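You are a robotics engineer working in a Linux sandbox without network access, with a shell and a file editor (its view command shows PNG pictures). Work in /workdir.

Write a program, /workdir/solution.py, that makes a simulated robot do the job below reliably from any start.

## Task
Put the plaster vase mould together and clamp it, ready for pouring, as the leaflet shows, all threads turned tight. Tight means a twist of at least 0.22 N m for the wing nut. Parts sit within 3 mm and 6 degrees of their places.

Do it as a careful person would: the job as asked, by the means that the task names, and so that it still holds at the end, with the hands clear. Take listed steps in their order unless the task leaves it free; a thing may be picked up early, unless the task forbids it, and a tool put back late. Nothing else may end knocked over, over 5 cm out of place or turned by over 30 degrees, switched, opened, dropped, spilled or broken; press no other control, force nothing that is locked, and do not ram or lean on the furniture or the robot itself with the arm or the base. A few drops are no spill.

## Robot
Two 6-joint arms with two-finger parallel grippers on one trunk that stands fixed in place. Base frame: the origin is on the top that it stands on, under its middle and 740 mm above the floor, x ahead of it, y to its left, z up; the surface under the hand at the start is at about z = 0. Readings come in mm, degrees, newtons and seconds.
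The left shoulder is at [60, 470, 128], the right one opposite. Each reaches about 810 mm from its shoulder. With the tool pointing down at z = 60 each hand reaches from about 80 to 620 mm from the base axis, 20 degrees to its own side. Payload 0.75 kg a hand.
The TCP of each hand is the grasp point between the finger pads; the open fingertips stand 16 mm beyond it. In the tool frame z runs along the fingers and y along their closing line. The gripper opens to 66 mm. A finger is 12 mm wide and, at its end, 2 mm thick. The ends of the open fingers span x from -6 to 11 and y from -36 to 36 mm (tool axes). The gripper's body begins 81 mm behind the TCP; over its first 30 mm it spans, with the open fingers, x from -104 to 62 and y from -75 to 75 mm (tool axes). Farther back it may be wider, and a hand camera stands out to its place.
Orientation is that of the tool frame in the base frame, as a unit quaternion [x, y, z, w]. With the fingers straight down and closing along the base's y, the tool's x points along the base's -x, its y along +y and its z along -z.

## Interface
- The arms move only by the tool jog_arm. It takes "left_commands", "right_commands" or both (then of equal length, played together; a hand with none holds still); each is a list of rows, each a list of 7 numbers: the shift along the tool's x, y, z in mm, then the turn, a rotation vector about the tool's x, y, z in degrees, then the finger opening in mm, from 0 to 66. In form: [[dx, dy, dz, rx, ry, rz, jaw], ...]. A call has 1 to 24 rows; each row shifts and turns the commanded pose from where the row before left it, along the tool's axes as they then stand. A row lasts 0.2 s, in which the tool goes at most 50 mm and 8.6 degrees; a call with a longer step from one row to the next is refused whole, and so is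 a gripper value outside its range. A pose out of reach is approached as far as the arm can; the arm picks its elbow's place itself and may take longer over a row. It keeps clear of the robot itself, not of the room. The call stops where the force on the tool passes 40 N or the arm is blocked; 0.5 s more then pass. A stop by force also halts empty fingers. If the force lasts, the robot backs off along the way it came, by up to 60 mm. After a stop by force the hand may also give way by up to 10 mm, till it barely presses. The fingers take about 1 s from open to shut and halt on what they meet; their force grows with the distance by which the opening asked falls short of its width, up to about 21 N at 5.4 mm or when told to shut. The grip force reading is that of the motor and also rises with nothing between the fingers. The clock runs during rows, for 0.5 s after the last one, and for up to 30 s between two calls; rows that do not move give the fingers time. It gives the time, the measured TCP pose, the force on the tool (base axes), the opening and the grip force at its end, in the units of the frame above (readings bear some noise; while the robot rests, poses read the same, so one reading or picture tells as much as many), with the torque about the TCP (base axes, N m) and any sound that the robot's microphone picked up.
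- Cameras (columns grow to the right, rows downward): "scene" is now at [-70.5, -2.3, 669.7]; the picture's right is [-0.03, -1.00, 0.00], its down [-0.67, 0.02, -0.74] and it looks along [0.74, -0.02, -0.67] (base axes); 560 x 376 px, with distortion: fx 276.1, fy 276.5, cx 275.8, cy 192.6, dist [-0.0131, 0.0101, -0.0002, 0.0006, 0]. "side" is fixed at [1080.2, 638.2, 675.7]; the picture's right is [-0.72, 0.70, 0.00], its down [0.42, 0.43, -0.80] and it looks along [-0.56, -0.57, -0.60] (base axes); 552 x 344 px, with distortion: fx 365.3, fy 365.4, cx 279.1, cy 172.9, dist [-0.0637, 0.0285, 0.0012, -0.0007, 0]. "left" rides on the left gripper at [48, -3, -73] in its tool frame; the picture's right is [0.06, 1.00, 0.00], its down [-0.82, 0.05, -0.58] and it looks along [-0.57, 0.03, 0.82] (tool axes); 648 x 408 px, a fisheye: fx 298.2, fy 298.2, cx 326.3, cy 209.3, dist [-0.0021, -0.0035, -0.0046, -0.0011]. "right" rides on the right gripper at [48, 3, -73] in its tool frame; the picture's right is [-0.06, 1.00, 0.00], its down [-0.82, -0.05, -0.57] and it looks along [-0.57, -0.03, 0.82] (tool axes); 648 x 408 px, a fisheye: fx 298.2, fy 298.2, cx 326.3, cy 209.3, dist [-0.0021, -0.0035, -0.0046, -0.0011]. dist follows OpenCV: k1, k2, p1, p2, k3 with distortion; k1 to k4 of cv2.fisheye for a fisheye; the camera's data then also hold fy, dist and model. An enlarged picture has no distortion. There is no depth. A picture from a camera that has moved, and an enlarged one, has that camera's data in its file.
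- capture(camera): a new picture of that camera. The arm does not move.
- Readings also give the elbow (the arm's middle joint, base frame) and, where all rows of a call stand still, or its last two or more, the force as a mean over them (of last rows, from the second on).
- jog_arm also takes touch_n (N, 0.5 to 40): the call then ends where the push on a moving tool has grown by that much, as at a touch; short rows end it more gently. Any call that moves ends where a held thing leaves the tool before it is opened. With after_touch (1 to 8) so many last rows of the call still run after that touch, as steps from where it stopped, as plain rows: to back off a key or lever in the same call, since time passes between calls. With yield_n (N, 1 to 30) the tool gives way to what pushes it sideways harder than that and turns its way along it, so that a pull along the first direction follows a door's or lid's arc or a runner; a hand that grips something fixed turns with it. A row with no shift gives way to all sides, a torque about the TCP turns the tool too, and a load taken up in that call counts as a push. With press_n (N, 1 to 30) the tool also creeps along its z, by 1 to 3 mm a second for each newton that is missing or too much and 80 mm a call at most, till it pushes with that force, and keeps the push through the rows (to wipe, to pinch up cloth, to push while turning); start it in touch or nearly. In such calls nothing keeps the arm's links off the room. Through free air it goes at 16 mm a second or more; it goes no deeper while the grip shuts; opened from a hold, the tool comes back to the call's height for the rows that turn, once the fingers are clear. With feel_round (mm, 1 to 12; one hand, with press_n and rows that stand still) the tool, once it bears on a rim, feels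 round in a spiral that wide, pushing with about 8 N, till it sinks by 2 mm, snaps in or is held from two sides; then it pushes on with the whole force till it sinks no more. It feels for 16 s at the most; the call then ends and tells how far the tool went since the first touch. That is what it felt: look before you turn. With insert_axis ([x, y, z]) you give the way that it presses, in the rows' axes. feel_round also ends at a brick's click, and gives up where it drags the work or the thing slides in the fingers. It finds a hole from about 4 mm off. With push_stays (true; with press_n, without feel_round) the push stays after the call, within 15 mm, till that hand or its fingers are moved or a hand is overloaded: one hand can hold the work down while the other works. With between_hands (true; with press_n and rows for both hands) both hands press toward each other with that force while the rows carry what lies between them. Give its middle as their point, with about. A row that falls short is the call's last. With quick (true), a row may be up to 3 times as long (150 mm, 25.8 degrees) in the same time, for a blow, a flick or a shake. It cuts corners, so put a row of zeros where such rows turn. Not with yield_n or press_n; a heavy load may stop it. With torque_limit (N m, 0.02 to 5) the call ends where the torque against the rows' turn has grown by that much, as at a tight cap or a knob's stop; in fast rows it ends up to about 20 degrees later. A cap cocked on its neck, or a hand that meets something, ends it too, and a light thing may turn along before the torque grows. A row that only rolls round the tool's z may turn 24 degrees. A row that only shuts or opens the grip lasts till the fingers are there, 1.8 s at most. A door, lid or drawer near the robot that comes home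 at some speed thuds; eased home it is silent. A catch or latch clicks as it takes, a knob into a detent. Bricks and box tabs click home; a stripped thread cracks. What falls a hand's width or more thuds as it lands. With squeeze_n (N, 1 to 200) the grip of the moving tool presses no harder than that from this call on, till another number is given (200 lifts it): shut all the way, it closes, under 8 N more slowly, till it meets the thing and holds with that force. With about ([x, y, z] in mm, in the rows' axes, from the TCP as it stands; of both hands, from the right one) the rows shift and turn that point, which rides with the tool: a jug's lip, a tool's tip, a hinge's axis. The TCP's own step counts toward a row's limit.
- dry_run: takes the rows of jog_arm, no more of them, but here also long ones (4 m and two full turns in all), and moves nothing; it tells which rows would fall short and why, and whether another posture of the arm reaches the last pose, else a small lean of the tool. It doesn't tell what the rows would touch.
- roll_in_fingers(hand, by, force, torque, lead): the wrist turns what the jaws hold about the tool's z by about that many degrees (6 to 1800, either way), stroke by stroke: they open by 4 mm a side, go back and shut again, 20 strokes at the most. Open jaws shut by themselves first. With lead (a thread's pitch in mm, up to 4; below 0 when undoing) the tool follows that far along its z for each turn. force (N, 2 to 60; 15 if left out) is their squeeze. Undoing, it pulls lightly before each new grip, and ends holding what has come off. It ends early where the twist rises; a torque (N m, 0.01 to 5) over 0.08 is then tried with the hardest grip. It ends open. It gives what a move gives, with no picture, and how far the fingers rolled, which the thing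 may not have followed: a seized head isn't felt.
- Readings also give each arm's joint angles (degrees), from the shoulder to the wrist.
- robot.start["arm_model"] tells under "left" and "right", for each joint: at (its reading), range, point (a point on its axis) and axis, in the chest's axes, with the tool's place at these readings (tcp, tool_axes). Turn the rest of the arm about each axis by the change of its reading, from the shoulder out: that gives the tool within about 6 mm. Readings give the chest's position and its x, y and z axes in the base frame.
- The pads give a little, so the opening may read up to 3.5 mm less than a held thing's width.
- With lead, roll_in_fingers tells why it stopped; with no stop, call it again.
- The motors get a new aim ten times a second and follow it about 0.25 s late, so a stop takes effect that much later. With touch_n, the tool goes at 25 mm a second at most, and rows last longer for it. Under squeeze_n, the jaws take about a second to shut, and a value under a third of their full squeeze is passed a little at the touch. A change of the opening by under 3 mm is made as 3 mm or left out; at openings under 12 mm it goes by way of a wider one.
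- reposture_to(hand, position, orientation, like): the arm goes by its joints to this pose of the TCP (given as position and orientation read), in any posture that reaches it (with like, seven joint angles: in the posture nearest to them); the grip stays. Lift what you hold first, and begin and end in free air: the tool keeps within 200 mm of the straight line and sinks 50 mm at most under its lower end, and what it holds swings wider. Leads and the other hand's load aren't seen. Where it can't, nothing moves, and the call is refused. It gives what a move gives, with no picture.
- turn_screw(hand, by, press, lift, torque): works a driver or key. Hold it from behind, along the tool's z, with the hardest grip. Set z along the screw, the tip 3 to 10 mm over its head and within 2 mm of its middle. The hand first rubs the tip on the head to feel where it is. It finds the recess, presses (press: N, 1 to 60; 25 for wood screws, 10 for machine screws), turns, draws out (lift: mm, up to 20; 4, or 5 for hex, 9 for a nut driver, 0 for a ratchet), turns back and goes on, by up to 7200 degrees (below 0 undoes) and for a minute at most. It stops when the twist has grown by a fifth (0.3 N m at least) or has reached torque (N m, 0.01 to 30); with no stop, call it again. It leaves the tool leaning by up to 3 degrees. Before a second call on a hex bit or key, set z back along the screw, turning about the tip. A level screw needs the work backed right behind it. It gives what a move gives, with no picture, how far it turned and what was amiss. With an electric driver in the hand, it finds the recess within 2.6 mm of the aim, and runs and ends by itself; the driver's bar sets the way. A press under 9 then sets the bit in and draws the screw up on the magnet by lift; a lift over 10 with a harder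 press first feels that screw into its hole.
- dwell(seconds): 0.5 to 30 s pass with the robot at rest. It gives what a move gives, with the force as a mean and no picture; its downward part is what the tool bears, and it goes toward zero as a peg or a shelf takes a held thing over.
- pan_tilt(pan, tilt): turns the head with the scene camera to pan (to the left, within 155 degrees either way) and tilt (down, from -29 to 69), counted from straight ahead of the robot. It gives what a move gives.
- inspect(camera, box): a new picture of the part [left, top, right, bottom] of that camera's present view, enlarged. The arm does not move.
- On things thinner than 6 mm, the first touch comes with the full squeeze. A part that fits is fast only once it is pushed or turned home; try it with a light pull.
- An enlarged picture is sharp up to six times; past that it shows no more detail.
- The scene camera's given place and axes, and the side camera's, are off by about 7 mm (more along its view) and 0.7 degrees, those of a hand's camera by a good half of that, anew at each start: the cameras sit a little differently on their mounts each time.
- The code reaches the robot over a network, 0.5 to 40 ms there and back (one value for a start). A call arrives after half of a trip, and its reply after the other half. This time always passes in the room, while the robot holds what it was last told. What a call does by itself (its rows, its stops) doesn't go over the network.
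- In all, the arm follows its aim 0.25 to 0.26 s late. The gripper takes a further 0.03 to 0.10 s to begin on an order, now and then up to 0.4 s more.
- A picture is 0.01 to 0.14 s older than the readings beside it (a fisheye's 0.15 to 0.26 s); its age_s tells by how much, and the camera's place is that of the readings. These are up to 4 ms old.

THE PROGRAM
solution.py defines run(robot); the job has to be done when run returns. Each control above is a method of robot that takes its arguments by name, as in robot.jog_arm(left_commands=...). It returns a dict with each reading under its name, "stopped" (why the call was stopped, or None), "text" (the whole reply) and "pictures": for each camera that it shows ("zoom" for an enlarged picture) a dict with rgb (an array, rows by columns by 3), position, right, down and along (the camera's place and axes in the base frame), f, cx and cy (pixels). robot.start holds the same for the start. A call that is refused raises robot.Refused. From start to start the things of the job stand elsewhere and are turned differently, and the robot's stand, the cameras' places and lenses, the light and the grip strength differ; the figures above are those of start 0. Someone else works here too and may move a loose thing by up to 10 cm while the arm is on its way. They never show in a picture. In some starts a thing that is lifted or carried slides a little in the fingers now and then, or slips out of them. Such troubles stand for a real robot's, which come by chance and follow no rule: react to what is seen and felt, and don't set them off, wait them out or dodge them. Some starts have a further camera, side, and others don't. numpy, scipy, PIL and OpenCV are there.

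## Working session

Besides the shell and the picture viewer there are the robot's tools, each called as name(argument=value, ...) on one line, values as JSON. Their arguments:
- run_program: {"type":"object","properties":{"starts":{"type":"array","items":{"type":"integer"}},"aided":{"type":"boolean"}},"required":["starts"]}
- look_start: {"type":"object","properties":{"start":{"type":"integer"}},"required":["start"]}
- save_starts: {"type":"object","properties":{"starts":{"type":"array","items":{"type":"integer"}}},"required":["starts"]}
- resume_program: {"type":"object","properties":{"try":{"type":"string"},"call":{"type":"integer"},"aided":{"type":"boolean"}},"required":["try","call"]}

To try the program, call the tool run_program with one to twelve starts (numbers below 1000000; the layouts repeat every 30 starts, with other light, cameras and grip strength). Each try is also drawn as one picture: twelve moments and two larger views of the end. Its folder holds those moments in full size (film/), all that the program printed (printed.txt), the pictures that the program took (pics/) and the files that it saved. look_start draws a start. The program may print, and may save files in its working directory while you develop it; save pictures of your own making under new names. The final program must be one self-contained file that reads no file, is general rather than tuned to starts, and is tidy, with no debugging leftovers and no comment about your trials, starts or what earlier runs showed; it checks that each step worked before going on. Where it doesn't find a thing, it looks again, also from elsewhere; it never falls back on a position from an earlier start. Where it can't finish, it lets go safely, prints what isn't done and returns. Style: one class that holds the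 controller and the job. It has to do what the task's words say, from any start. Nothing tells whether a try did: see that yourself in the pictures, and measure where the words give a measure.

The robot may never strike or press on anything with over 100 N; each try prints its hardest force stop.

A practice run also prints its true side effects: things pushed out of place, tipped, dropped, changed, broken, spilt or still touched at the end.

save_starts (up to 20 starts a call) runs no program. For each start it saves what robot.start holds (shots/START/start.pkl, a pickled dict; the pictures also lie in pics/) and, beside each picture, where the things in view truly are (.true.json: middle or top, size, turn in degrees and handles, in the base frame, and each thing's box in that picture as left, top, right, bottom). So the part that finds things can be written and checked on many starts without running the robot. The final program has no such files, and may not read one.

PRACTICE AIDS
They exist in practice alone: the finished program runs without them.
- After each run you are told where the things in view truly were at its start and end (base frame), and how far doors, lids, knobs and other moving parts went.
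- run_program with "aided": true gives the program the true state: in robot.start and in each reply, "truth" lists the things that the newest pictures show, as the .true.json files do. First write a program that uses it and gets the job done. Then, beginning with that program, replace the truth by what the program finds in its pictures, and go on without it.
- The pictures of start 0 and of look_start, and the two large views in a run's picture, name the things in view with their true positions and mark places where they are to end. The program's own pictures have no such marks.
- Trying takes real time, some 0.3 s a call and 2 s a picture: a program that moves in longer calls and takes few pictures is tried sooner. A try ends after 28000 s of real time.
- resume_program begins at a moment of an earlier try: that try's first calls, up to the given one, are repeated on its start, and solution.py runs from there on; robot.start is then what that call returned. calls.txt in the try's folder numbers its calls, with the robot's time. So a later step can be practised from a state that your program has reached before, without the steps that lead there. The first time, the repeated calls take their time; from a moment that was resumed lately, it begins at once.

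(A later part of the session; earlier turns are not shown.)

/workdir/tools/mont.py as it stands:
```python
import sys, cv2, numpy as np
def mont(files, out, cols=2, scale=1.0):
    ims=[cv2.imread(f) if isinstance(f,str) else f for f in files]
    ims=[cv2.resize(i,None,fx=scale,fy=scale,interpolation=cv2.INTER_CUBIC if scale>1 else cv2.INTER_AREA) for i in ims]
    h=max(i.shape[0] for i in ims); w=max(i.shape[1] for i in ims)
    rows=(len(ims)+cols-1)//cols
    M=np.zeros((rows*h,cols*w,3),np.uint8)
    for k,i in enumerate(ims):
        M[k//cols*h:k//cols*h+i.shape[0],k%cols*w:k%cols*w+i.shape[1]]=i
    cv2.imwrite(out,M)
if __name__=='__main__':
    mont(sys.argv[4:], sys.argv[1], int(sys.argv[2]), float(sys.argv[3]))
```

run_program(starts=[213,217,220,201,219,200,203,243,247,231,194,196])

```text
start 213: the program ran to its end; ended at 1349 s after 886 calls; force stops 0; side effects: none; picture: runs/065_start213/film.png
truly, at the start (base frame, mm): mould base middle [425.0, -30.0, 81.0], turned 90.0 degrees; plaster mould side middle [438.0, -204.0, 50.0], turned -167.0 degrees; plaster mould side middle [313.0, -107.0, 50.0], turned 158.0 degrees; plaster mould side middle [324.0, -207.0, 50.0], turned 54.0 degrees; plaster mould side middle [395.0, -422.0, 50.0], turned -99.0 degrees; mould hoop middle [575.0, 173.0, 20.0], turned 138.0 degrees; plaster mould collar middle [526.0, 371.0, 21.0], turned 24.0 degrees; wooden yoke middle [330.0, 240.0, 29.0], turned 90.0 degrees; slip funnel middle [415.0, 315.0, 41.0], turned 90.0 degrees; wing nut middle [627.0, 26.0, 10.0], turned -65.0 degrees; wing nut middle [405.0, 225.0, 23.0], turned 90.0 degrees; vase mould leaflet middle [164.0, -4.0, 133.0], turned 89.0 degrees; mould ware board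 middle [455.0, -30.0, 16.0], turned 90.0 degrees
truly, at the end (base frame, mm): mould base middle [395.0, -2.0, 81.0], turned 109.0 degrees; plaster mould side middle [384.0, 29.0, 78.0], turned 109.0 degrees; plaster mould side middle [427.0, 9.0, 78.0], turned 20.0 degrees; plaster mould side middle [406.0, -33.0, 78.0], turned -71.0 degrees; plaster mould side middle [364.0, -13.0, 78.0], turned -161.0 degrees; mould hoop middle [396.0, -2.0, 80.0], turned 109.0 degrees; plaster mould collar middle [395.0, -2.0, 119.0], turned 19.0 degrees; wooden yoke middle [395.0, -3.0, 133.0], turned -71.0 degrees; slip funnel middle [395.0, -3.0, 147.0], turned -160.0 degrees; wing nut middle [421.0, -75.0, 149.0], turned 1.0 degrees; wing nut middle [369.0, 72.0, 149.0], turned 81.0 degrees
Trouble: the left arm was stopped: stopped in row 8 (left hand): the held thing left the tool; the commanded p
The mould is together and clamped.

start 217: the program ran to its end; ended at 1314 s after 821 calls; force stops 0; side effects: none; picture: runs/065_start217/film.png
truly, at the start (base frame, mm): mould base middle [401.0, 14.0, 81.0], turned -105.0 degrees; plaster mould side middle [359.0, -247.0, 50.0], turned -55.0 degrees; plaster mould side middle [479.0, -173.0, 50.0], turned -109.0 degrees; plaster mould side middle [389.0, -329.0, 50.0], turned -71.0 degrees; plaster mould side middle [479.0, -323.0, 50.0], turned -36.0 degrees; mould hoop middle [555.0, 256.0, 20.0], turned -93.0 degrees; plaster mould collar middle [596.0, 449.0, 21.0], turned -44.0 degrees; wooden yoke middle [327.0, 328.0, 29.0], turned 91.0 degrees; slip funnel middle [410.0, 404.0, 41.0], turned 91.0 degrees; wing nut middle [637.0, 42.0, 8.0], turned 132.0 degrees; wing nut middle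 [399.0, 182.0, 21.0], turned -173.0 degrees; vase mould leaflet middle [161.0, 85.0, 133.0], turned 92.0 degrees; mould ware board middle [458.0, 60.0, 16.0], turned 91.0 degrees
truly, at the end (base frame, mm): mould base middle [401.0, 15.0, 81.0], turned -105.0 degrees; plaster mould side middle [369.0, 23.0, 78.0], turned 166.0 degrees; plaster mould side middle [433.0, 6.0, 78.0], turned -14.0 degrees; plaster mould side middle [393.0, -18.0, 78.0], turned -105.0 degrees; plaster mould side middle [409.0, 47.0, 78.0], turned 75.0 degrees; mould hoop middle [402.0, 14.0, 80.0], turned -104.0 degrees; plaster mould collar middle [401.0, 15.0, 119.0], turned 165.0 degrees; wooden yoke middle [400.0, 15.0, 133.0], turned -104.0 degrees; slip funnel middle [400.0, 14.0, 147.0], turned -135.0 degrees; wing nut middle [381.0, -61.0, 149.0], turned 179.0 degrees; wing nut middle [420.0, 90.0, 149.0], turned -95.0 degrees
The mould is together and clamped.

start 220: the program ran to its end; ended at 1435 s after 927 calls; force stops 0; side effects: none; picture: runs/065_start220/film.png
truly, at the start (base frame, mm): mould base middle [425.0, 4.0, 81.0], turned 163.0 degrees; plaster mould side middle [594.0, 26.0, 50.0], turned -80.0 degrees; plaster mould side middle [444.0, -159.0, 50.0], turned -109.0 degrees; plaster mould side middle [574.0, -74.0, 50.0], turned 174.0 degrees; plaster mould side middle [541.0, -276.0, 50.0], turned 14.0 degrees; mould hoop middle [526.0, 223.0, 20.0], turned -104.0 degrees; plaster mould collar middle [597.0, 371.0, 21.0], turned -167.0 degrees; wooden yoke middle [337.0, 307.0, 29.0], turned 89.0 degrees; slip funnel middle [423.0, 380.0, 41.0], turned 89.0 degrees; wing nut middle [409.0, 278.0, 21.0], turned -72.0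 degrees; wing nut middle [356.0, 127.0, 21.0], turned 134.0 degrees; vase mould leaflet middle [165.0, 72.0, 133.0], turned 90.0 degrees; mould ware board middle [457.0, 35.0, 16.0], turned 89.0 degrees
truly, at the end (base frame, mm): mould base middle [382.0, -3.0, 81.0], turned 110.0 degrees; plaster mould side middle [413.0, 8.0, 78.0], turned 20.0 degrees; plaster mould side middle [394.0, -35.0, 78.0], turned -69.0 degrees; plaster mould side middle [351.0, -15.0, 78.0], turned -160.0 degrees; plaster mould side middle [371.0, 28.0, 78.0], turned 110.0 degrees; mould hoop middle [382.0, -4.0, 80.0], turned -69.0 degrees; plaster mould collar middle [382.0, -4.0, 119.0], turned -159.0 degrees; wooden yoke middle [382.0, -4.0, 133.0], turned -69.0 degrees; slip funnel middle [382.0, -5.0, 147.0], turned 172.0 degrees; wing nut middle [409.0, -76.0, 149.0], turned 179.0 degrees; wing nut middle [355.0, 70.0, 149.0], turned 75.0 degrees
The mould is together and clamped.

start 201: the program ran to its end; ended at 550 s after 420 calls; force stops 0; side effects: none; picture: runs/065_start201/film.png
truly, at the start (base frame, mm): mould base middle [377.0, -80.0, 81.0], turned 90.0 degrees; plaster mould side middle [538.0, -442.0, 50.0], turned -38.0 degrees; plaster mould side middle [606.0, -130.0, 50.0], turned -167.0 degrees; plaster mould side middle [387.0, -429.0, 50.0], turned -76.0 degrees; plaster mould side middle [611.0, -297.0, 50.0], turned -100.0 degrees; mould hoop middle [517.0, 134.0, 20.0], turned -89.0 degrees; plaster mould collar middle [556.0, 314.0, 21.0], turned -40.0 degrees; wooden yoke middle [339.0, 217.0, 29.0], turned 89.0 degrees; slip funnel middle [425.0, 291.0, 41.0], turned 89.0 degrees; wing nut middle [324.0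, 58.0, 21.0], turned 150.0 degrees; wing nut middle [397.0, 106.0, 21.0], turned -73.0 degrees; vase mould leaflet middle [162.0, 18.0, 133.0], turned 91.0 degrees; mould ware board middle [461.0, -54.0, 16.0], turned 89.0 degrees
truly, at the end (base frame, mm): mould base middle [373.0, -41.0, 81.0], turned 96.0 degrees; plaster mould side middle [507.0, -59.0, 29.0], turned -115.0 degrees; plaster mould side middle [634.0, -114.0, 24.0], turned 143.0 degrees; plaster mould side middle [376.0, -74.0, 78.0], turned -84.0 degrees; plaster mould side middle [369.0, -8.0, 78.0], turned 96.0 degrees; mould hoop middle [516.0, 138.0, 20.0], turned -89.0 degrees; plaster mould collar middle [556.0, 318.0, 21.0], turned -40.0 degrees; wooden yoke middle [339.0, 221.0, 29.0], turned 89.0 degrees; slip funnel middle [425.0, 295.0, 41.0], turned 89.0 degrees; wing nut middle [417.0, 176.0, 23.0], turned 180.0 degrees; wing nut middle [396.0, 112.0, 20.0], turned -73.0 degrees
Trouble: the side isn't seen in the hand.
Trouble: no hand can take the side where it has to go.
Trouble: no hand can take the side where it has to go.
Trouble: no hand can take the side where it has to go.
Trouble: no hand can take the side where it has to go.
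Trouble: no hand can take the side where it has to go.
Trouble: no hand can take the side where it has to go.
Trouble: no hand can take the side where it has to go.
Trouble: no hand can take the side where it has to go.
Trouble: no hand can take the side where it has to go.
Trouble: no hand can take the side where it has to go.
Not done: side, hoop, collar, yoke, nut, nut, funnel.

start 219: the program ran to its end; ended at 1391 s after 901 calls; force stops 0; side effects: none; picture: runs/065_start219/film.png
truly, at the start (base frame, mm): mould base middle [427.0, -49.0, 81.0], turned 90.0 degrees; plaster mould side middle [588.0, -90.0, 50.0], turned -35.0 degrees; plaster mould side middle [481.0, -345.0, 50.0], turned 61.0 degrees; plaster mould side middle [300.0, -191.0, 50.0], turned 179.0 degrees; plaster mould side middle [226.0, -340.0, 18.0], turned -1.0 degrees; mould hoop middle [533.0, 151.0, 20.0], turned 90.0 degrees; plaster mould collar middle [549.0, 340.0, 21.0], turned 131.0 degrees; wooden yoke middle [333.0, 221.0, 29.0], turned 90.0 degrees; slip funnel middle [418.0, 296.0, 41.0], turned 90.0 degrees; wing nut middle [614.0, 48.0, 21.0], turned -50.0 degrees; wing nut middle [315.0, 60.0, 21.0], turned -161.0 degrees; vase mould leaflet middle [170.0, -30.0, 133.0], turned 90.0 degrees; mould ware board middle [457.0, -49.0, 16.0], turned 90.0 degrees
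truly, at the end (base frame, mm): mould base middle [423.0, -13.0, 81.0], turned 99.0 degrees; plaster mould side middle [417.0, 20.0, 78.0], turned 99.0 degrees; plaster mould side middle [456.0, -8.0, 78.0], turned 9.0 degrees; plaster mould side middle [428.0, -46.0, 78.0], turned -81.0 degrees; plaster mould side middle [390.0, -19.0, 78.0], turned -171.0 degrees; mould hoop middle [422.0, -14.0, 80.0], turned 100.0 degrees; plaster mould collar middle [422.0, -13.0, 119.0], turned -171.0 degrees; wooden yoke middle [423.0, -13.0, 133.0], turned -81.0 degrees; slip funnel middle [423.0, -14.0, 147.0], turned 160.0 degrees; wing nut middle [435.0, -90.0, 149.0], turned 179.0 degrees; wing nut middle [410.0, 64.0, 149.0], turned 83.0 degrees
The mould is together and clamped.

start 200: the program ran to its end; ended at 1271 s after 874 calls; force stops 0; side effects: none; picture: runs/065_start200/film.png
truly, at the start (base frame, mm): mould base middle [402.0, -48.0, 81.0], turned -92.0 degrees; plaster mould side middle [427.0, -403.0, 50.0], turned -107.0 degrees; plaster mould side middle [430.0, -224.0, 50.0], turned 34.0 degrees; plaster mould side middle [589.0, -431.0, 50.0], turned -76.0 degrees; plaster mould side middle [249.0, -321.0, 18.0], turned -60.0 degrees; mould hoop middle [609.0, -36.0, 20.0], turned 171.0 degrees; plaster mould collar middle [594.0, 309.0, 21.0], turned 37.0 degrees; wooden yoke middle [337.0, 236.0, 29.0], turned 91.0 degrees; slip funnel middle [423.0, 373.0, 39.0], turned -95.0 degrees; wing nut middle [413.0, 147.0, 23.0], turned 91.0 degrees; wing nut middle [473.0, 171.0, 21.0], turned 0.0 degrees; vase mould leaflet middle [181.0, 13.0, 133.0], turned 89.0 degrees; mould ware board middle [465.0, -32.0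, 16.0], turned 91.0 degrees
truly, at the end (base frame, mm): mould base middle [389.0, -17.0, 81.0], turned -79.0 degrees; plaster mould side middle [395.0, -50.0, 78.0], turned -79.0 degrees; plaster mould side middle [422.0, -11.0, 78.0], turned 10.0 degrees; plaster mould side middle [383.0, 16.0, 78.0], turned 100.0 degrees; plaster mould side middle [356.0, -23.0, 78.0], turned -169.0 degrees; mould hoop middle [389.0, -16.0, 80.0], turned 101.0 degrees; plaster mould collar middle [389.0, -17.0, 119.0], turned 10.0 degrees; wooden yoke middle [389.0, -18.0, 133.0], turned -79.0 degrees; slip funnel middle [390.0, -18.0, 147.0], turned 34.0 degrees; wing nut middle [375.0, 60.0, 149.0], turned 75.0 degrees; wing nut middle [404.0, -94.0, 149.0], turned -179.0 degrees
The mould is together and clamped.

start 203: the program ran to its end; ended at 1419 s after 925 calls; force stops 0; side effects: none; picture: runs/065_start203/film.png
truly, at the start (base frame, mm): mould base middle [429.0, 38.0, 81.0], turned -154.0 degrees; plaster mould side middle [587.0, 45.0, 50.0], turned 2.0 degrees; plaster mould side middle [431.0, -175.0, 50.0], turned -42.0 degrees; plaster mould side middle [252.0, -247.0, 18.0], turned 21.0 degrees; plaster mould side middle [312.0, -154.0, 50.0], turned 2.0 degrees; mould hoop middle [589.0, 256.0, 20.0], turned 105.0 degrees; plaster mould collar middle [530.0, 389.0, 21.0], turned 91.0 degrees; wooden yoke middle [331.0, 319.0, 29.0], turned 91.0 degrees; slip funnel middle [415.0, 396.0, 41.0], turned 91.0 degrees; wing nut middle [553.0, 164.0, 21.0], turned 175.0 degrees; wing nut middle [526.0, 485.0, 10.0], turned -89.0 degrees; vase mould leaflet middle [163.0, 65.0, 133.0], turned 89.0 degrees; mould ware board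 middle [463.0, 53.0, 16.0], turned 91.0 degrees
truly, at the end (base frame, mm): mould base middle [387.0, 14.0, 81.0], turned -102.0 degrees; plaster mould side middle [394.0, 46.0, 78.0], turned 78.0 degrees; plaster mould side middle [380.0, -19.0, 78.0], turned -102.0 degrees; plaster mould side middle [354.0, 21.0, 78.0], turned 167.0 degrees; plaster mould side middle [420.0, 7.0, 78.0], turned -12.0 degrees; mould hoop middle [387.0, 13.0, 80.0], turned 78.0 degrees; plaster mould collar middle [387.0, 13.0, 119.0], turned 168.0 degrees; wooden yoke middle [387.0, 14.0, 133.0], turned -102.0 degrees; slip funnel middle [387.0, 14.0, 147.0], turned 170.0 degrees; wing nut middle [403.0, 90.0, 149.0], turned -99.0 degrees; wing nut middle [370.0, -62.0, 149.0], turned -177.0 degrees
Trouble: the right arm was stopped: stopped in row 15 (right hand): the held thing left the tool; the commande
The mould is together and clamped.

start 243: the program ran to its end; ended at 1348 s after 873 calls; force stops 0; side effects: none; picture: runs/065_start243/film.png
truly, at the start (base frame, mm): mould base middle [425.0, -30.0, 81.0], turned 90.0 degrees; plaster mould side middle [438.0, -204.0, 50.0], turned -167.0 degrees; plaster mould side middle [313.0, -107.0, 50.0], turned 158.0 degrees; plaster mould side middle [324.0, -207.0, 50.0], turned 54.0 degrees; plaster mould side middle [395.0, -422.0, 50.0], turned -99.0 degrees; mould hoop middle [575.0, 173.0, 20.0], turned 138.0 degrees; plaster mould collar middle [526.0, 371.0, 21.0], turned 24.0 degrees; wooden yoke middle [330.0, 240.0, 29.0], turned 90.0 degrees; slip funnel middle [415.0, 315.0, 41.0], turned 90.0 degrees; wing nut middle [627.0, 26.0, 10.0], turned -65.0 degrees; wing nut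 middle [405.0, 225.0, 23.0], turned 90.0 degrees; vase mould leaflet middle [164.0, -4.0, 133.0], turned 89.0 degrees; mould ware board middle [455.0, -30.0, 16.0], turned 90.0 degrees
truly, at the end (base frame, mm): mould base middle [395.0, -2.0, 81.0], turned 109.0 degrees; plaster mould side middle [384.0, 30.0, 78.0], turned 109.0 degrees; plaster mould side middle [427.0, 10.0, 78.0], turned 19.0 degrees; plaster mould side middle [407.0, -33.0, 78.0], turned -71.0 degrees; plaster mould side middle [364.0, -13.0, 78.0], turned -160.0 degrees; mould hoop middle [396.0, -1.0, 80.0], turned -71.0 degrees; plaster mould collar middle [396.0, -2.0, 119.0], turned -160.0 degrees; wooden yoke middle [396.0, -2.0, 133.0], turned -71.0 degrees; slip funnel middle [396.0, -2.0, 147.0], turned 108.0 degrees; wing nut middle [421.0, -75.0, 149.0], turned -2.0 degrees; wing nut middle [370.0, 72.0, 149.0], turned 73.0 degrees
The mould is together and clamped.

start 247: the program ran to its end; ended at 1429 s after 898 calls; force stops 0; side effects: none; picture: runs/065_start247/film.png
truly, at the start (base frame, mm): mould base middle [401.0, 14.0, 81.0], turned -105.0 degrees; plaster mould side middle [359.0, -247.0, 50.0], turned -55.0 degrees; plaster mould side middle [479.0, -173.0, 50.0], turned -109.0 degrees; plaster mould side middle [389.0, -329.0, 50.0], turned -71.0 degrees; plaster mould side middle [479.0, -323.0, 50.0], turned -36.0 degrees; mould hoop middle [555.0, 256.0, 20.0], turned -93.0 degrees; plaster mould collar middle [596.0, 449.0, 21.0], turned -44.0 degrees; wooden yoke middle [327.0, 328.0, 29.0], turned 91.0 degrees; slip funnel middle [410.0, 404.0, 41.0], turned 91.0 degrees; wing nut middle [637.0, 42.0, 8.0], turned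 132.0 degrees; wing nut middle [399.0, 182.0, 21.0], turned -173.0 degrees; vase mould leaflet middle [161.0, 85.0, 133.0], turned 92.0 degrees; mould ware board middle [458.0, 60.0, 16.0], turned 91.0 degrees
truly, at the end (base frame, mm): mould base middle [401.0, 14.0, 81.0], turned -105.0 degrees; plaster mould side middle [369.0, 22.0, 78.0], turned 166.0 degrees; plaster mould side middle [433.0, 5.0, 78.0], turned -14.0 degrees; plaster mould side middle [393.0, -19.0, 78.0], turned -104.0 degrees; plaster mould side middle [410.0, 46.0, 78.0], turned 75.0 degrees; mould hoop middle [401.0, 13.0, 80.0], turned -104.0 degrees; plaster mould collar middle [401.0, 13.0, 119.0], turned 166.0 degrees; wooden yoke middle [401.0, 13.0, 133.0], turned -104.0 degrees; slip funnel middle [400.0, 13.0, 147.0], turned -133.0 degrees; wing nut middle [381.0, -62.0, 149.0], turned 179.0 degrees; wing nut middle [420.0, 89.0, 149.0], turned -101.0 degrees
Trouble: the fingers have not closed on the thing.
The mould is together and clamped.

start 231: the program ran to its end; ended at 1501 s after 951 calls; force stops 0; side effects: none; picture: runs/065_start231/film.png
truly, at the start (base frame, mm): mould base middle [377.0, -80.0, 81.0], turned 90.0 degrees; plaster mould side middle [538.0, -442.0, 50.0], turned -38.0 degrees; plaster mould side middle [606.0, -130.0, 50.0], turned -167.0 degrees; plaster mould side middle [387.0, -429.0, 50.0], turned -76.0 degrees; plaster mould side middle [611.0, -297.0, 50.0], turned -100.0 degrees; mould hoop middle [517.0, 134.0, 20.0], turned -89.0 degrees; plaster mould collar middle [556.0, 314.0, 21.0], turned -40.0 degrees; wooden yoke middle [339.0, 217.0, 29.0], turned 89.0 degrees; slip funnel middle [425.0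, 291.0, 41.0], turned 89.0 degrees; wing nut middle [324.0, 58.0, 21.0], turned 150.0 degrees; wing nut middle [397.0, 106.0, 21.0], turned -73.0 degrees; vase mould leaflet middle [162.0, 18.0, 133.0], turned 91.0 degrees; mould ware board middle [461.0, -54.0, 16.0], turned 89.0 degrees
truly, at the end (base frame, mm): mould base middle [370.0, -42.0, 81.0], turned 94.0 degrees; plaster mould side middle [403.0, -40.0, 78.0], turned 4.0 degrees; plaster mould side middle [367.0, -9.0, 78.0], turned 93.0 degrees; plaster mould side middle [372.0, -75.0, 78.0], turned -86.0 degrees; plaster mould side middle [337.0, -44.0, 78.0], turned -176.0 degrees; mould hoop middle [369.0, -43.0, 80.0], turned -86.0 degrees; plaster mould collar middle [370.0, -42.0, 119.0], turned -176.0 degrees; wooden yoke middle [369.0, -43.0, 133.0], turned 94.0 degrees; slip funnel middle [369.0, -43.0, 147.0], turned -173.0 degrees; wing nut middle [364.0, 36.0, 149.0], turned 67.0 degrees; wing nut middle [375.0, -120.0, 149.0], turned -17.0 degrees
Trouble: the nut gets no nearer to its place.
The mould is together and clamped.

start 194: the program ran to its end; ended at 1477 s after 969 calls; force stops 0; side effects: none; picture: runs/065_start194/film.png
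truly, at the start (base frame, mm): mould base middle [428.0, -54.0, 81.0], turned 90.0 degrees; plaster mould side middle [597.0, -278.0, 50.0], turned -87.0 degrees; plaster mould side middle [292.0, -358.0, 50.0], turned -161.0 degrees; plaster mould side middle [446.0, -207.0, 50.0], turned -13.0 degrees; plaster mould side middle [423.0, -398.0, 50.0], turned -88.0 degrees; mould hoop middle [534.0, 145.0, 20.0], turned 90.0 degrees; plaster mould collar middle [556.0, 348.0, 21.0], turned 160.0 degrees; wooden yoke middle [334.0, 216.0, 29.0], turned 90.0 degrees; slip funnel middle [414.0, 248.0, 39.0], turned -40.0 degrees; wing nut middle [369.0, -211.0, 21.0], turned 41.0 degrees; wing nut middle [319.0, 54.0, 21.0], turned 81.0 degrees; vase mould leaflet middle [167.0, -24.0, 133.0], turned 88.0 degrees; mould ware board middle [458.0, -54.0, 16.0], turned 90.0 degrees
truly, at the end (base frame, mm): mould base middle [421.0, -10.0, 81.0], turned 98.0 degrees; plaster mould side middle [388.0, -15.0, 78.0], turned -172.0 degrees; plaster mould side middle [426.0, -43.0, 78.0], turned -82.0 degrees; plaster mould side middle [454.0, -6.0, 78.0], turned 9.0 degrees; plaster mould side middle [416.0, 23.0, 78.0], turned 99.0 degrees; mould hoop middle [422.0, -10.0, 80.0], turned 100.0 degrees; plaster mould collar middle [421.0, -10.0, 119.0], turned 8.0 degrees; wooden yoke middle [422.0, -11.0, 133.0], turned -82.0 degrees; slip funnel middle [422.0, -11.0, 147.0], turned 84.0 degrees; wing nut middle [432.0, -87.0, 149.0], turned 171.0 degrees; wing nut middle [410.0, 67.0, 149.0], turned 83.0 degrees
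Trouble: the left arm was stopped: stopped in row 11 (left hand): the held thing left the tool; the commanded 
Trouble: the nut can't be taken.
Trouble: the nut can't be taken.
The mould is together and clamped.

start 196: the program ran to its end; ended at 1404 s after 897 calls; force stops 0; side effects: none; picture: runs/065_start196/film.png
truly, at the start (base frame, mm): mould base middle [413.0, -5.0, 81.0], turned -24.0 degrees; plaster mould side middle [551.0, -196.0, 50.0], turned 173.0 degrees; plaster mould side middle [479.0, -319.0, 50.0], turned -164.0 degrees; plaster mould side middle [561.0, -412.0, 50.0], turned -120.0 degrees; plaster mould side middle [478.0, -439.0, 50.0], turned 177.0 degrees; mould hoop middle [530.0, 170.0, 20.0], turned 90.0 degrees; plaster mould collar middle [561.0, 323.0, 21.0], turned 104.0 degrees; wooden yoke middle [330.0, 240.0, 29.0], turned 90.0 degrees; slip funnel middle [434.0, 374.0, 39.0], turned 27.0 degrees; wing nut middle [405.0, 150.0, 23.0], turned 90.0 degrees; wing nut middle [567.0, 30.0, 21.0], turned 127.0 degrees; vase mould leaflet middle [169.0, -6.0, 133.0], turned 90.0 degrees; mould ware board middle [455.0, -30.0, 16.0], turned 90.0 degrees
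truly, at the end (base frame, mm): mould base middle [391.0, -6.0, 81.0], turned -69.0 degrees; plaster mould side middle [360.0, -19.0, 78.0], turned -159.0 degrees; plaster mould side middle [379.0, 24.0, 78.0], turned 111.0 degrees; plaster mould side middle [404.0, -38.0, 78.0], turned -69.0 degrees; plaster mould side middle [423.0, 5.0, 78.0], turned 22.0 degrees; mould hoop middle [392.0, -8.0, 80.0], turned 112.0 degrees; plaster mould collar middle [392.0, -7.0, 119.0], turned 111.0 degrees; wooden yoke middle [392.0, -8.0, 133.0], turned -69.0 degrees; slip funnel middle [391.0, -8.0, 147.0], turned 56.0 degrees; wing nut middle [363.0, 66.0, 149.0], turned 78.0 degrees; wing nut middle [420.0, -79.0, 149.0], turned 174.0 degrees
The mould is together and clamped.
```

```bash
cd /workdir; ls runs/065_start201 | head -5; ls runs/065_start201 | wc -l; grep -n "Trouble\|trouble" runs/065_start201/log.txt | head -3; N=$(grep -n -i "isn't seen in the hand" runs/065_start201/log.txt | head -1 | cut -d: -f1); sed -n "$((N-45)),$((N+30))p" runs/065_start201/log.txt | cut -c1-200
```

```text
calls.txt
cp_1.pkl
cp_10.pkl
cp_11.pkl
cp_12.pkl
133
103:Trouble: the side isn't seen in the hand.
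142:Trouble: no hand can take the side where it has to go.
148:Trouble: no hand can take the side where it has to go.
   v25 base score 0.78 share 0.37 moved [ 0.2 -0.5 -0.8 -0.3  0.   0.1]
   settle 4 calls, left [0.5 0.  0.3]
   press 8.3 0>1.5
   v26 side score 0.76 share 0.68 moved [-1.2 -1.   0.7 -0.9  1.  -0.1]
   v26 base score 0.77 share 0.34 moved [-0.1 -0.6 -0.7 -0.2  0.1  0.1]
   misfit 0.27 [ 0.7  0.   0.5 -0.4  0.6  0.2]
   v27 base score 0.79 share 0.47 moved [ 0.1 -0.5 -0.7 -0.  -0.   0.1]
   v27 side score 0.70 share 0.77 moved [ 0.3 -0.1  0.2 -0.1 -0.2  0.1]
   misfit 0.15 [ 0.2 -0.   0.3 -0.1 -0.2  0.1]
CHECKPOINT 3 call 188
   v28 mould score 0.81 share 0.86 moved [ 0.   0.1  0.1 -0.  -0.   0.1]
[302] fit_part side
   plan side right cost 1.1 n1 lean 8/8 s0 w25 at [ 28. -21.  71.] from [ 391. -384.] t0 r0 to [382. -33.  40.] t0 0.1s
   plan side right cost 1.4 n1 lean 8/8 s0 w25 at [ 28. -21.  71.] from [ 628. -250.] t0 r0 to [382. -33.  40.] t0 0.1s
   plan side right cost 6.4 n1 lean 28/15 s24 w26 at [33. 14. 70.] from [ 648. -107.] t0 r0 to [382. -33.  40.] t0 0.1s
   plan side right cost 1.1 n1 lean 8/8 s0 w25 at [ 28. -21.  71.] from [ 391. -384.] t0 r0 to [382. -33.  40.] t0 0.1s
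   v29 side score 0.48 share 0.67 moved [ 0.7  1.8  6.8  2.5  1.2 -0.1]
   closed 26.2 26.4
   v30 side score 0.45 share 0.73 moved [ 0.4 -0.8 -2.4  0.3  0.8 -0.5]
   v30 side score 0.67 share 0.79 moved [ 1.3 -1.  -0.7 -0.1 -1.5  0.3]
   plan side right cost 1.0 n1 lean 6/6 s0 w25 at [ 27. -21.  74.] from [ 391. -383.] t2 r-2 to [382. -33.  40.] t0 0.0s
   v31 side score 0.73 share 0.76 moved [ 0.9  0.3  0.3  0.6  0.5 -1.8]
   v31 base score 0.82 share 0.35 moved [ 0.4  0.2 -0.6  0.1  0.   0. ]
   settle 8 calls, left [ 0.3 -0.4  0. ]
   press 8.0 -0>1.3
   v32 side score 0.75 share 0.76 moved [ 0.2 -0.2 -0.2 -0.1 -0.2 -0.1]
   v32 base score 0.84 share 0.38 moved [ 0.5  0.1 -0.5  0.2 -0.   0.1]
   misfit 0.18 [-0.2  0.2 -0.4  0.2  0.  -0.1]
   v33 base score 0.86 share 0.54 moved [ 0.5  0.2 -0.3  0.1 -0.1  0. ]
   v33 side score 0.82 share 0.72 moved [ 0.   0.1 -0.3 -0.1 -0.1 -0.1]
   misfit 0.12 [-0.1 -0.1 -0.2  0.  -0.1 -0.1]
CHECKPOINT 4 call 234
   v34 mould score 0.80 share 0.77 moved [ 0.   0.3  0.  -0.  -0.   0.1]
[364] fit_part side
   plan side right cost 7.3 n2 lean 8/8 s0 w26 at [35.  2. 71.] from [ 628. -250.] t0 r0 to [ 300. -401.   12.] t0 0.3s
   plan side right cost 6.4 n1 lean 28/15 s24 w26 at [33. 14. 70.] from [ 648. -107.] t0 r0 to [382. -33.  40.] t0 0.0s
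   plan side right cost 6.4 n1 lean 28/15 s24 w26 at [33. 14. 70.] from [ 648. -107.] t0 r0 to [382. -33.  40.] t0 0.0s
   v35 side score 0.79 share 0.96 moved [-1.   0.  -0.3 -0.1  0.1  0.1]
   closed 30.2 25.7
   v36 side score 0.51 share 0.62 moved [ 0.6  0.7 -3.9 -1.4 -0.6  2. ]
   v36 side score 0.55 share 0.63 moved [-0.9 -0.4 -2.4 -1.4  0.3  2.3]
   v36 side score 0.60 share 0.70 moved [ 2.7  0.6 -1.7  0.5 -2.7  0.7]
   plan side right cost 2.3 n1 lean 27/16 s0 w26 at [33. 14. 74.] from [ 663. -101.] t19 r-18 to [382. -33.  40.] t0 0.0s
   v37 side score 0.31 share 0.63 moved [-0.8 -2.2  1.  -2.   0.4  0.2]
   v37 side score 0.34 share 0.69 moved [ 0.1 -3.2 -1.8 -3.  -0.3 -0.2]
Trouble: the side isn't seen in the hand.
CHECKPOINT 5 call 272
   v38 mould score 0.72 share 0.77 moved [ 0.   0.2  0.  -0.  -0.  -0. ]
   v38 side score 0.42 share 0.51 moved [ -52.7   -9.     0.9   -1.6   -2.  -137.4]
   v38 side score 0.45 share 0.39 moved [-81.8   8.6  -0.9  -0.4   1.7 179.5]
   v38 side score 0.58 share 0.43 moved [-17.9  14.   -1.5  -4.7   0.1   1.9]
   v38 side score 0.43 share 0.24 moved [-114.2  -27.6    1.    -2.1    1.7  177.9]
   v38 side score 0.43 share 0.36 moved [-90.7  65.7   0.7   0.1   1.5 179.8]
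   new si(543,-44,-90/90)
[435] fit_part side
   plan side right cost 7.3 n2 lean 8/8 s0 w26 at [35.  2. 71.] from [ 628. -250.] t0 r0 to [ 300. -401.   12.] t0 0.4s
   plan side None 1.3s
   plan side right cost 7.3 n2 lean 8/8 s0 w26 at [35.  2. 71.] from [ 628. -250.] t0 r0 to [ 300. -401.   12.] t0 0.3s
   v39 side score 0.69 share 0.75 moved [-1.   0.7 -0.1 -0.1  0.  -0. ]
   closed 25.9 26.1
   v40 side score 0.81 share 0.70 moved [-0.5  0.1  2.1  0.5 -0.3  1.1]
   plan side right cost 6.7 n2 lean 7/7 s0 w26 at [35.  2. 70.] from [ 627. -249.] t1 r-1 to [ 300. -401.   12.] t0 0.3s
[458] set_down right  
   v41 side score 0.82 share 0.69 moved [-2.4  1.4  1.6  1.3  2.1  0. ]
   plan side right cost 1.5 n1 lean 15/15 s0 w25 at [31. 17. 71.] from [ 300. -401.] t0 r0 to [382. -33.  40.] t0 0.2s
   v42 side score 0.72 share 0.77 moved [-1.4  1.   0.3 -0.  -0.1 -0.2]
   closed 24.8 25.8
   v43 side score 0.75 share 0.63 moved [-0.7 -1.2  2.  -0.2  1.7  1. ]
   plan side right cost 1.3 n1 lean 15/16 s0 w25 at [30. 18. 70.] from [ 298. -400.] t2 r-2 to [382. -33.  40.] t0 0.0s
   v44 side score 0.81 share 0.63 moved [-0.1 -0.3  0.1 -0.2 -0.  -0.1]
   v44 base score 0.71 share 0.41 moved [-0.4 -0.2 -0.4 -0.1  0.1  0.2]
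   settle 4 calls, left [ 0.6 -0.2 -0. ]
   press 7.9 -0>0.4
   v45 side score 0.77 share 0.64 moved [-0.3 -0.8  0.1 -0.8  0.3 -0.3]
   v45 base score 0.72 share 0.43 moved [-0.4 -0.2 -0.4 -0.   0.2  0.2]
   misfit 0.43 [ 0.6 -0.1  0.9 -0.3  0.   0.1]
```

View /workdir/runs/065_start201/film.png

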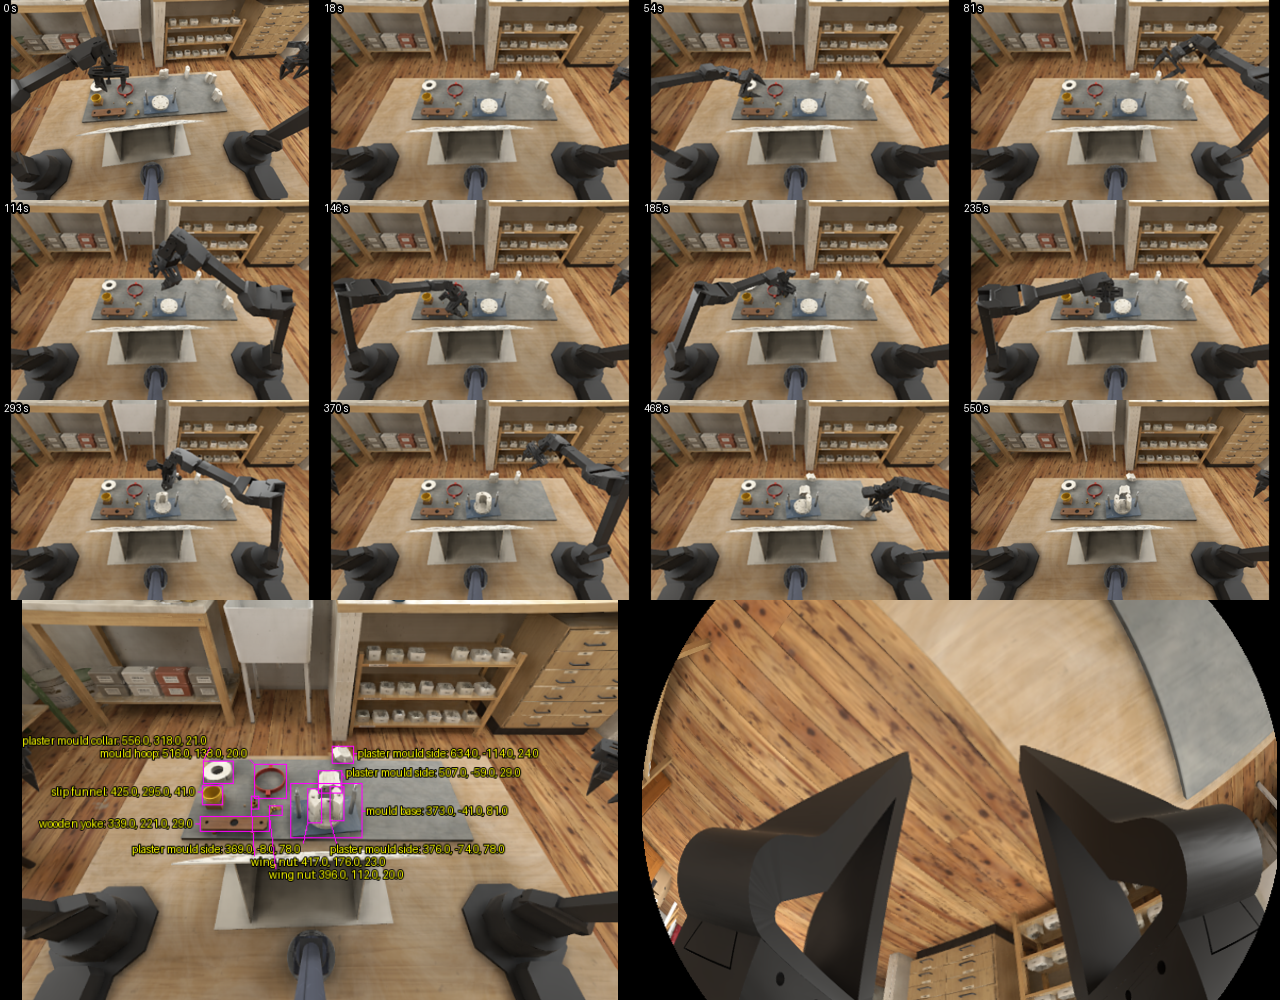

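```bash
cd /workdir; sed -n "1,57p" runs/065_start201/log.txt | cut -c1-170; echo ...; sed -n "133,152p" runs/065_start201/log.txt | cut -c1-200; cd runs/065_start201; python3 ../../tools/mont.py ../../view/a.png 3 0.6 v035.jpg v036.jpg v037.jpg v044.jpg v045.jpg v046.jpg
```

```text
   v1 side score 0.47 share 0.87 moved [-13.1  -5.9  -0.6   0.    0.3 -81.6]
   v1 side score 0.49 share 0.94 moved [-43.6  40.4  -0.5  -0.3  -0.5  83.5]
   v1 side score 0.52 share 0.70 moved [  6.5 -32.2   0.4   1.8  -2.8 -99.9]
   v1 side score 0.49 share 0.69 moved [ 5.9 58.4  0.8 -4.2  3.3 90.1]
   v1 nut score 0.51 share 0.93 moved [  2.   -4.2   0.1   0.2  -5.1 -64.5]
   v1 nut score 0.48 share 0.87 moved [-6.4 -5.3 -0.7  2.4 -4.4 84.3]
   v1 nut score 0.55 share 0.91 moved [ -2.9   0.3   0.7   1.6  -1.3 -13.6]
   new ba(386,-72,91/0) fu(431,302,0/1) ho(524,145,92/0) yo(344,225,90/0) co(561,325,-39/0) si(392,-389,-75/0) si(526,-412,-37/0) si(630,-254,-100/0) si(649,-112,-167/0) 
[19] calibrate left
   v2 base score 0.74 share 0.85 moved [ -0.9 -13.   -1.9   0.1  -0.6   1. ]
   v3 base score 0.81 share 0.97 moved [-1.2 -0.4  0.2  0.   0.6  0.2]
   v4 base score 0.81 share 0.89 moved [ 0.6  1.8 -0.6  0.2 -0.2 -0. ]
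   v5 base score 0.78 share 0.88 moved [ 0.2  0.3 -0.2 -0.1  0.   0. ]
   v6 base score 0.82 share 0.87 moved [-0.8  0.5  0.2  0.1 -0.1 -0. ]
[62] calibrate right
   v7 base score 0.83 share 0.95 moved [-16.4 -10.5  -1.8  -0.5   1.4   1.1]
   v8 base score 0.74 share 0.82 moved [ 8.5 -4.1 -0.8  0.4 -1.8 -1.3]
   v9 base score 0.78 share 0.96 moved [ 0.8 -1.3  1.  -0.4 -0.2 -0.1]
   v10 base score 0.77 share 0.88 moved [ 0.6  0.2 -0.4  0.1 -0.2  0. ]
   v11 base score 0.77 share 0.98 moved [ 0.   0.3 -0.  -0.2 -0.3  0.1]
CHECKPOINT 1 call 58
   v12 mould score 0.81 share 0.97 moved [ 0.  -0.1  0.1  0.  -0.   0. ]
[123] draw_base
   plan nut left cost 4.9 n1 lean 37/52 s0 w41 at [ 0.  7. 26.] from [325.  56.] t90 r-1 to [514. -45.  12.] t0 0.6s
   v13 nut score 0.81 share 0.95 moved [ 0.  -0.6  0.5  1.7  3.9  0.2]
   plan nut left cost 8.4 n2 lean 23/40 s0 w41 at [ 0.  9. 24.] from [325.  55.] t90 r3 to [472.  72.  16.] t27 1.9s
   v14 nut score 0.79 share 0.92 moved [ 0.2  0.3  0.9 -1.1 -2.1  0. ]
   closed 40.5 25.8
   v15 nut score 0.89 share 0.74 moved [-0.9 -0.5 -1.5 -1.3 -1.7 -1.3]
   plan nut left cost 8.0 n2 lean 22/41 s0 w41 at [-0. 11. 25.] from [323.  56.] t90 r-1 to [472.  72.  16.] t27 1.6s
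[150] set_down left  
   v16 nut score 0.86 share 0.76 moved [ 0.2  0.   0.1 -0.7 -0.7  1.7]
   plan nut left cost 0.9 n1 lean 8/8 s0 w17 at [ 0.  0. 19.] from [469.  68.] t0 r0 to [424. 180.  12.] t0 0.3s
   v17 nut score 0.77 share 0.93 moved [ 2.1  6.3  1.3  0.1  0.2 -0.8]
   closed 15.9 25.4
   v18 nut score 0.81 share 0.89 moved [-0.3  0.2  0.5  0.1 -0.8 -0.5]
   plan nut left cost 0.3 n1 lean 7/7 s0 w17 at [-0. -0. 18.] from [470.  75.] t1 r0 to [424. 180.  12.] t0 0.1s
[188] set_down left  
   v19 nut score 0.82 share 0.90 moved [ 0.   0.  -0.   0.4 -0.1 -0. ]
CHECKPOINT 2 call 121
   v20 mould score 0.82 share 0.97 moved [ 0.  -0.1  0.1  0.  -0.   0. ]
[213] draw_base
   pull 1 [ 0. 40.  0.] ('left', np.float64(1.2), 15)
   v21 base score 0.79 share 0.86 moved [ 0.6 -0.1  0.3  0.1 -0.   0. ]
   closed 13.2 26.1
   new ba(382,-33,97/0)
[252] fit_part side
   plan side right cost 1.1 n1 lean 8/8 s0 w25 at [ 28. -21.  71.] from [ 391. -384.] t0 r0 to [382. -33.  40.] t0 0.1s
   plan side right cost 0.5 n1 lean 8/8 s0 w26 at [34. -7. 71.] from [ 524. -408.] t0 r0 to [382. -33.  40.] t0 0.2s
   plan side right cost 1.4 n1 lean 8/8 s0 w25 at [ 28. -21.  71.] from [ 628. -250.] t0 r0 to [382. -33.  40.] t0 0.2s
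   plan side right cost 6.4 n1 lean 28/15 s24 w26 at [33. 14. 70.] from [ 648. -107.] t0 r0 to [382. -33.  40.] t0 0.2s
   plan side right cost 0.5 n1 lean 8/8 s0 w26 at [34. -7. 71.] from [ 524. -408.] t0 r0 to [382. -33.  40.] t0 0.2s
   v23 side score 0.70 share 0.75 moved [ 0.2 -0.2  0.1 -0.  -0.1  0. ]
   closed 26.2 26.0
   v24 side score 0.75 share 0.68 moved [0.1 0.  0.5 0.5 0.5 1.1]
   plan side right cost 0.5 n1 lean 7/8 s0 w26 at [33. -8. 71.] from [ 523. -409.] t1 r-1 to [382. -33.  40.] t0 0.1s
   v25 side score 0.76 share 0.69 moved [-2.7 -1.   1.8 -0.9  2.4 -0.5]
...
   misfit 0.43 [ 0.6 -0.1  0.9 -0.3  0.   0.1]
   v46 base score 0.75 share 0.63 moved [-0.2 -0.2 -0.4 -0.   0.   0.1]
   v46 side score 0.81 share 0.75 moved [-0.4 -0.  -0.3  0.2  0.1 -0.1]
   misfit 0.12 [-0.1  0.3 -0.1  0.1 -0.2 -0.1]
CHECKPOINT 6 call 338
   v47 mould score 0.75 share 0.70 moved [ 0.   0.4  0.  -0.  -0.  -0. ]
[530] fit_part side
   plan side None 1.4s
[530] stand_up side
Trouble: no hand can take the side where it has to go.
CHECKPOINT 7 call 348
   v48 mould score 0.74 share 0.70 moved [ 0.   0.4  0.  -0.  -0.  -0. ]
[530] fit_part side
   plan side None 1.4s
[530] stand_up side
Trouble: no hand can take the side where it has to go.
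CHECKPOINT 8 call 356
   v49 mould score 0.75 share 0.70 moved [-0.   0.4  0.  -0.  -0.  -0. ]
[530] fit_part side
   plan side None 1.2s
```

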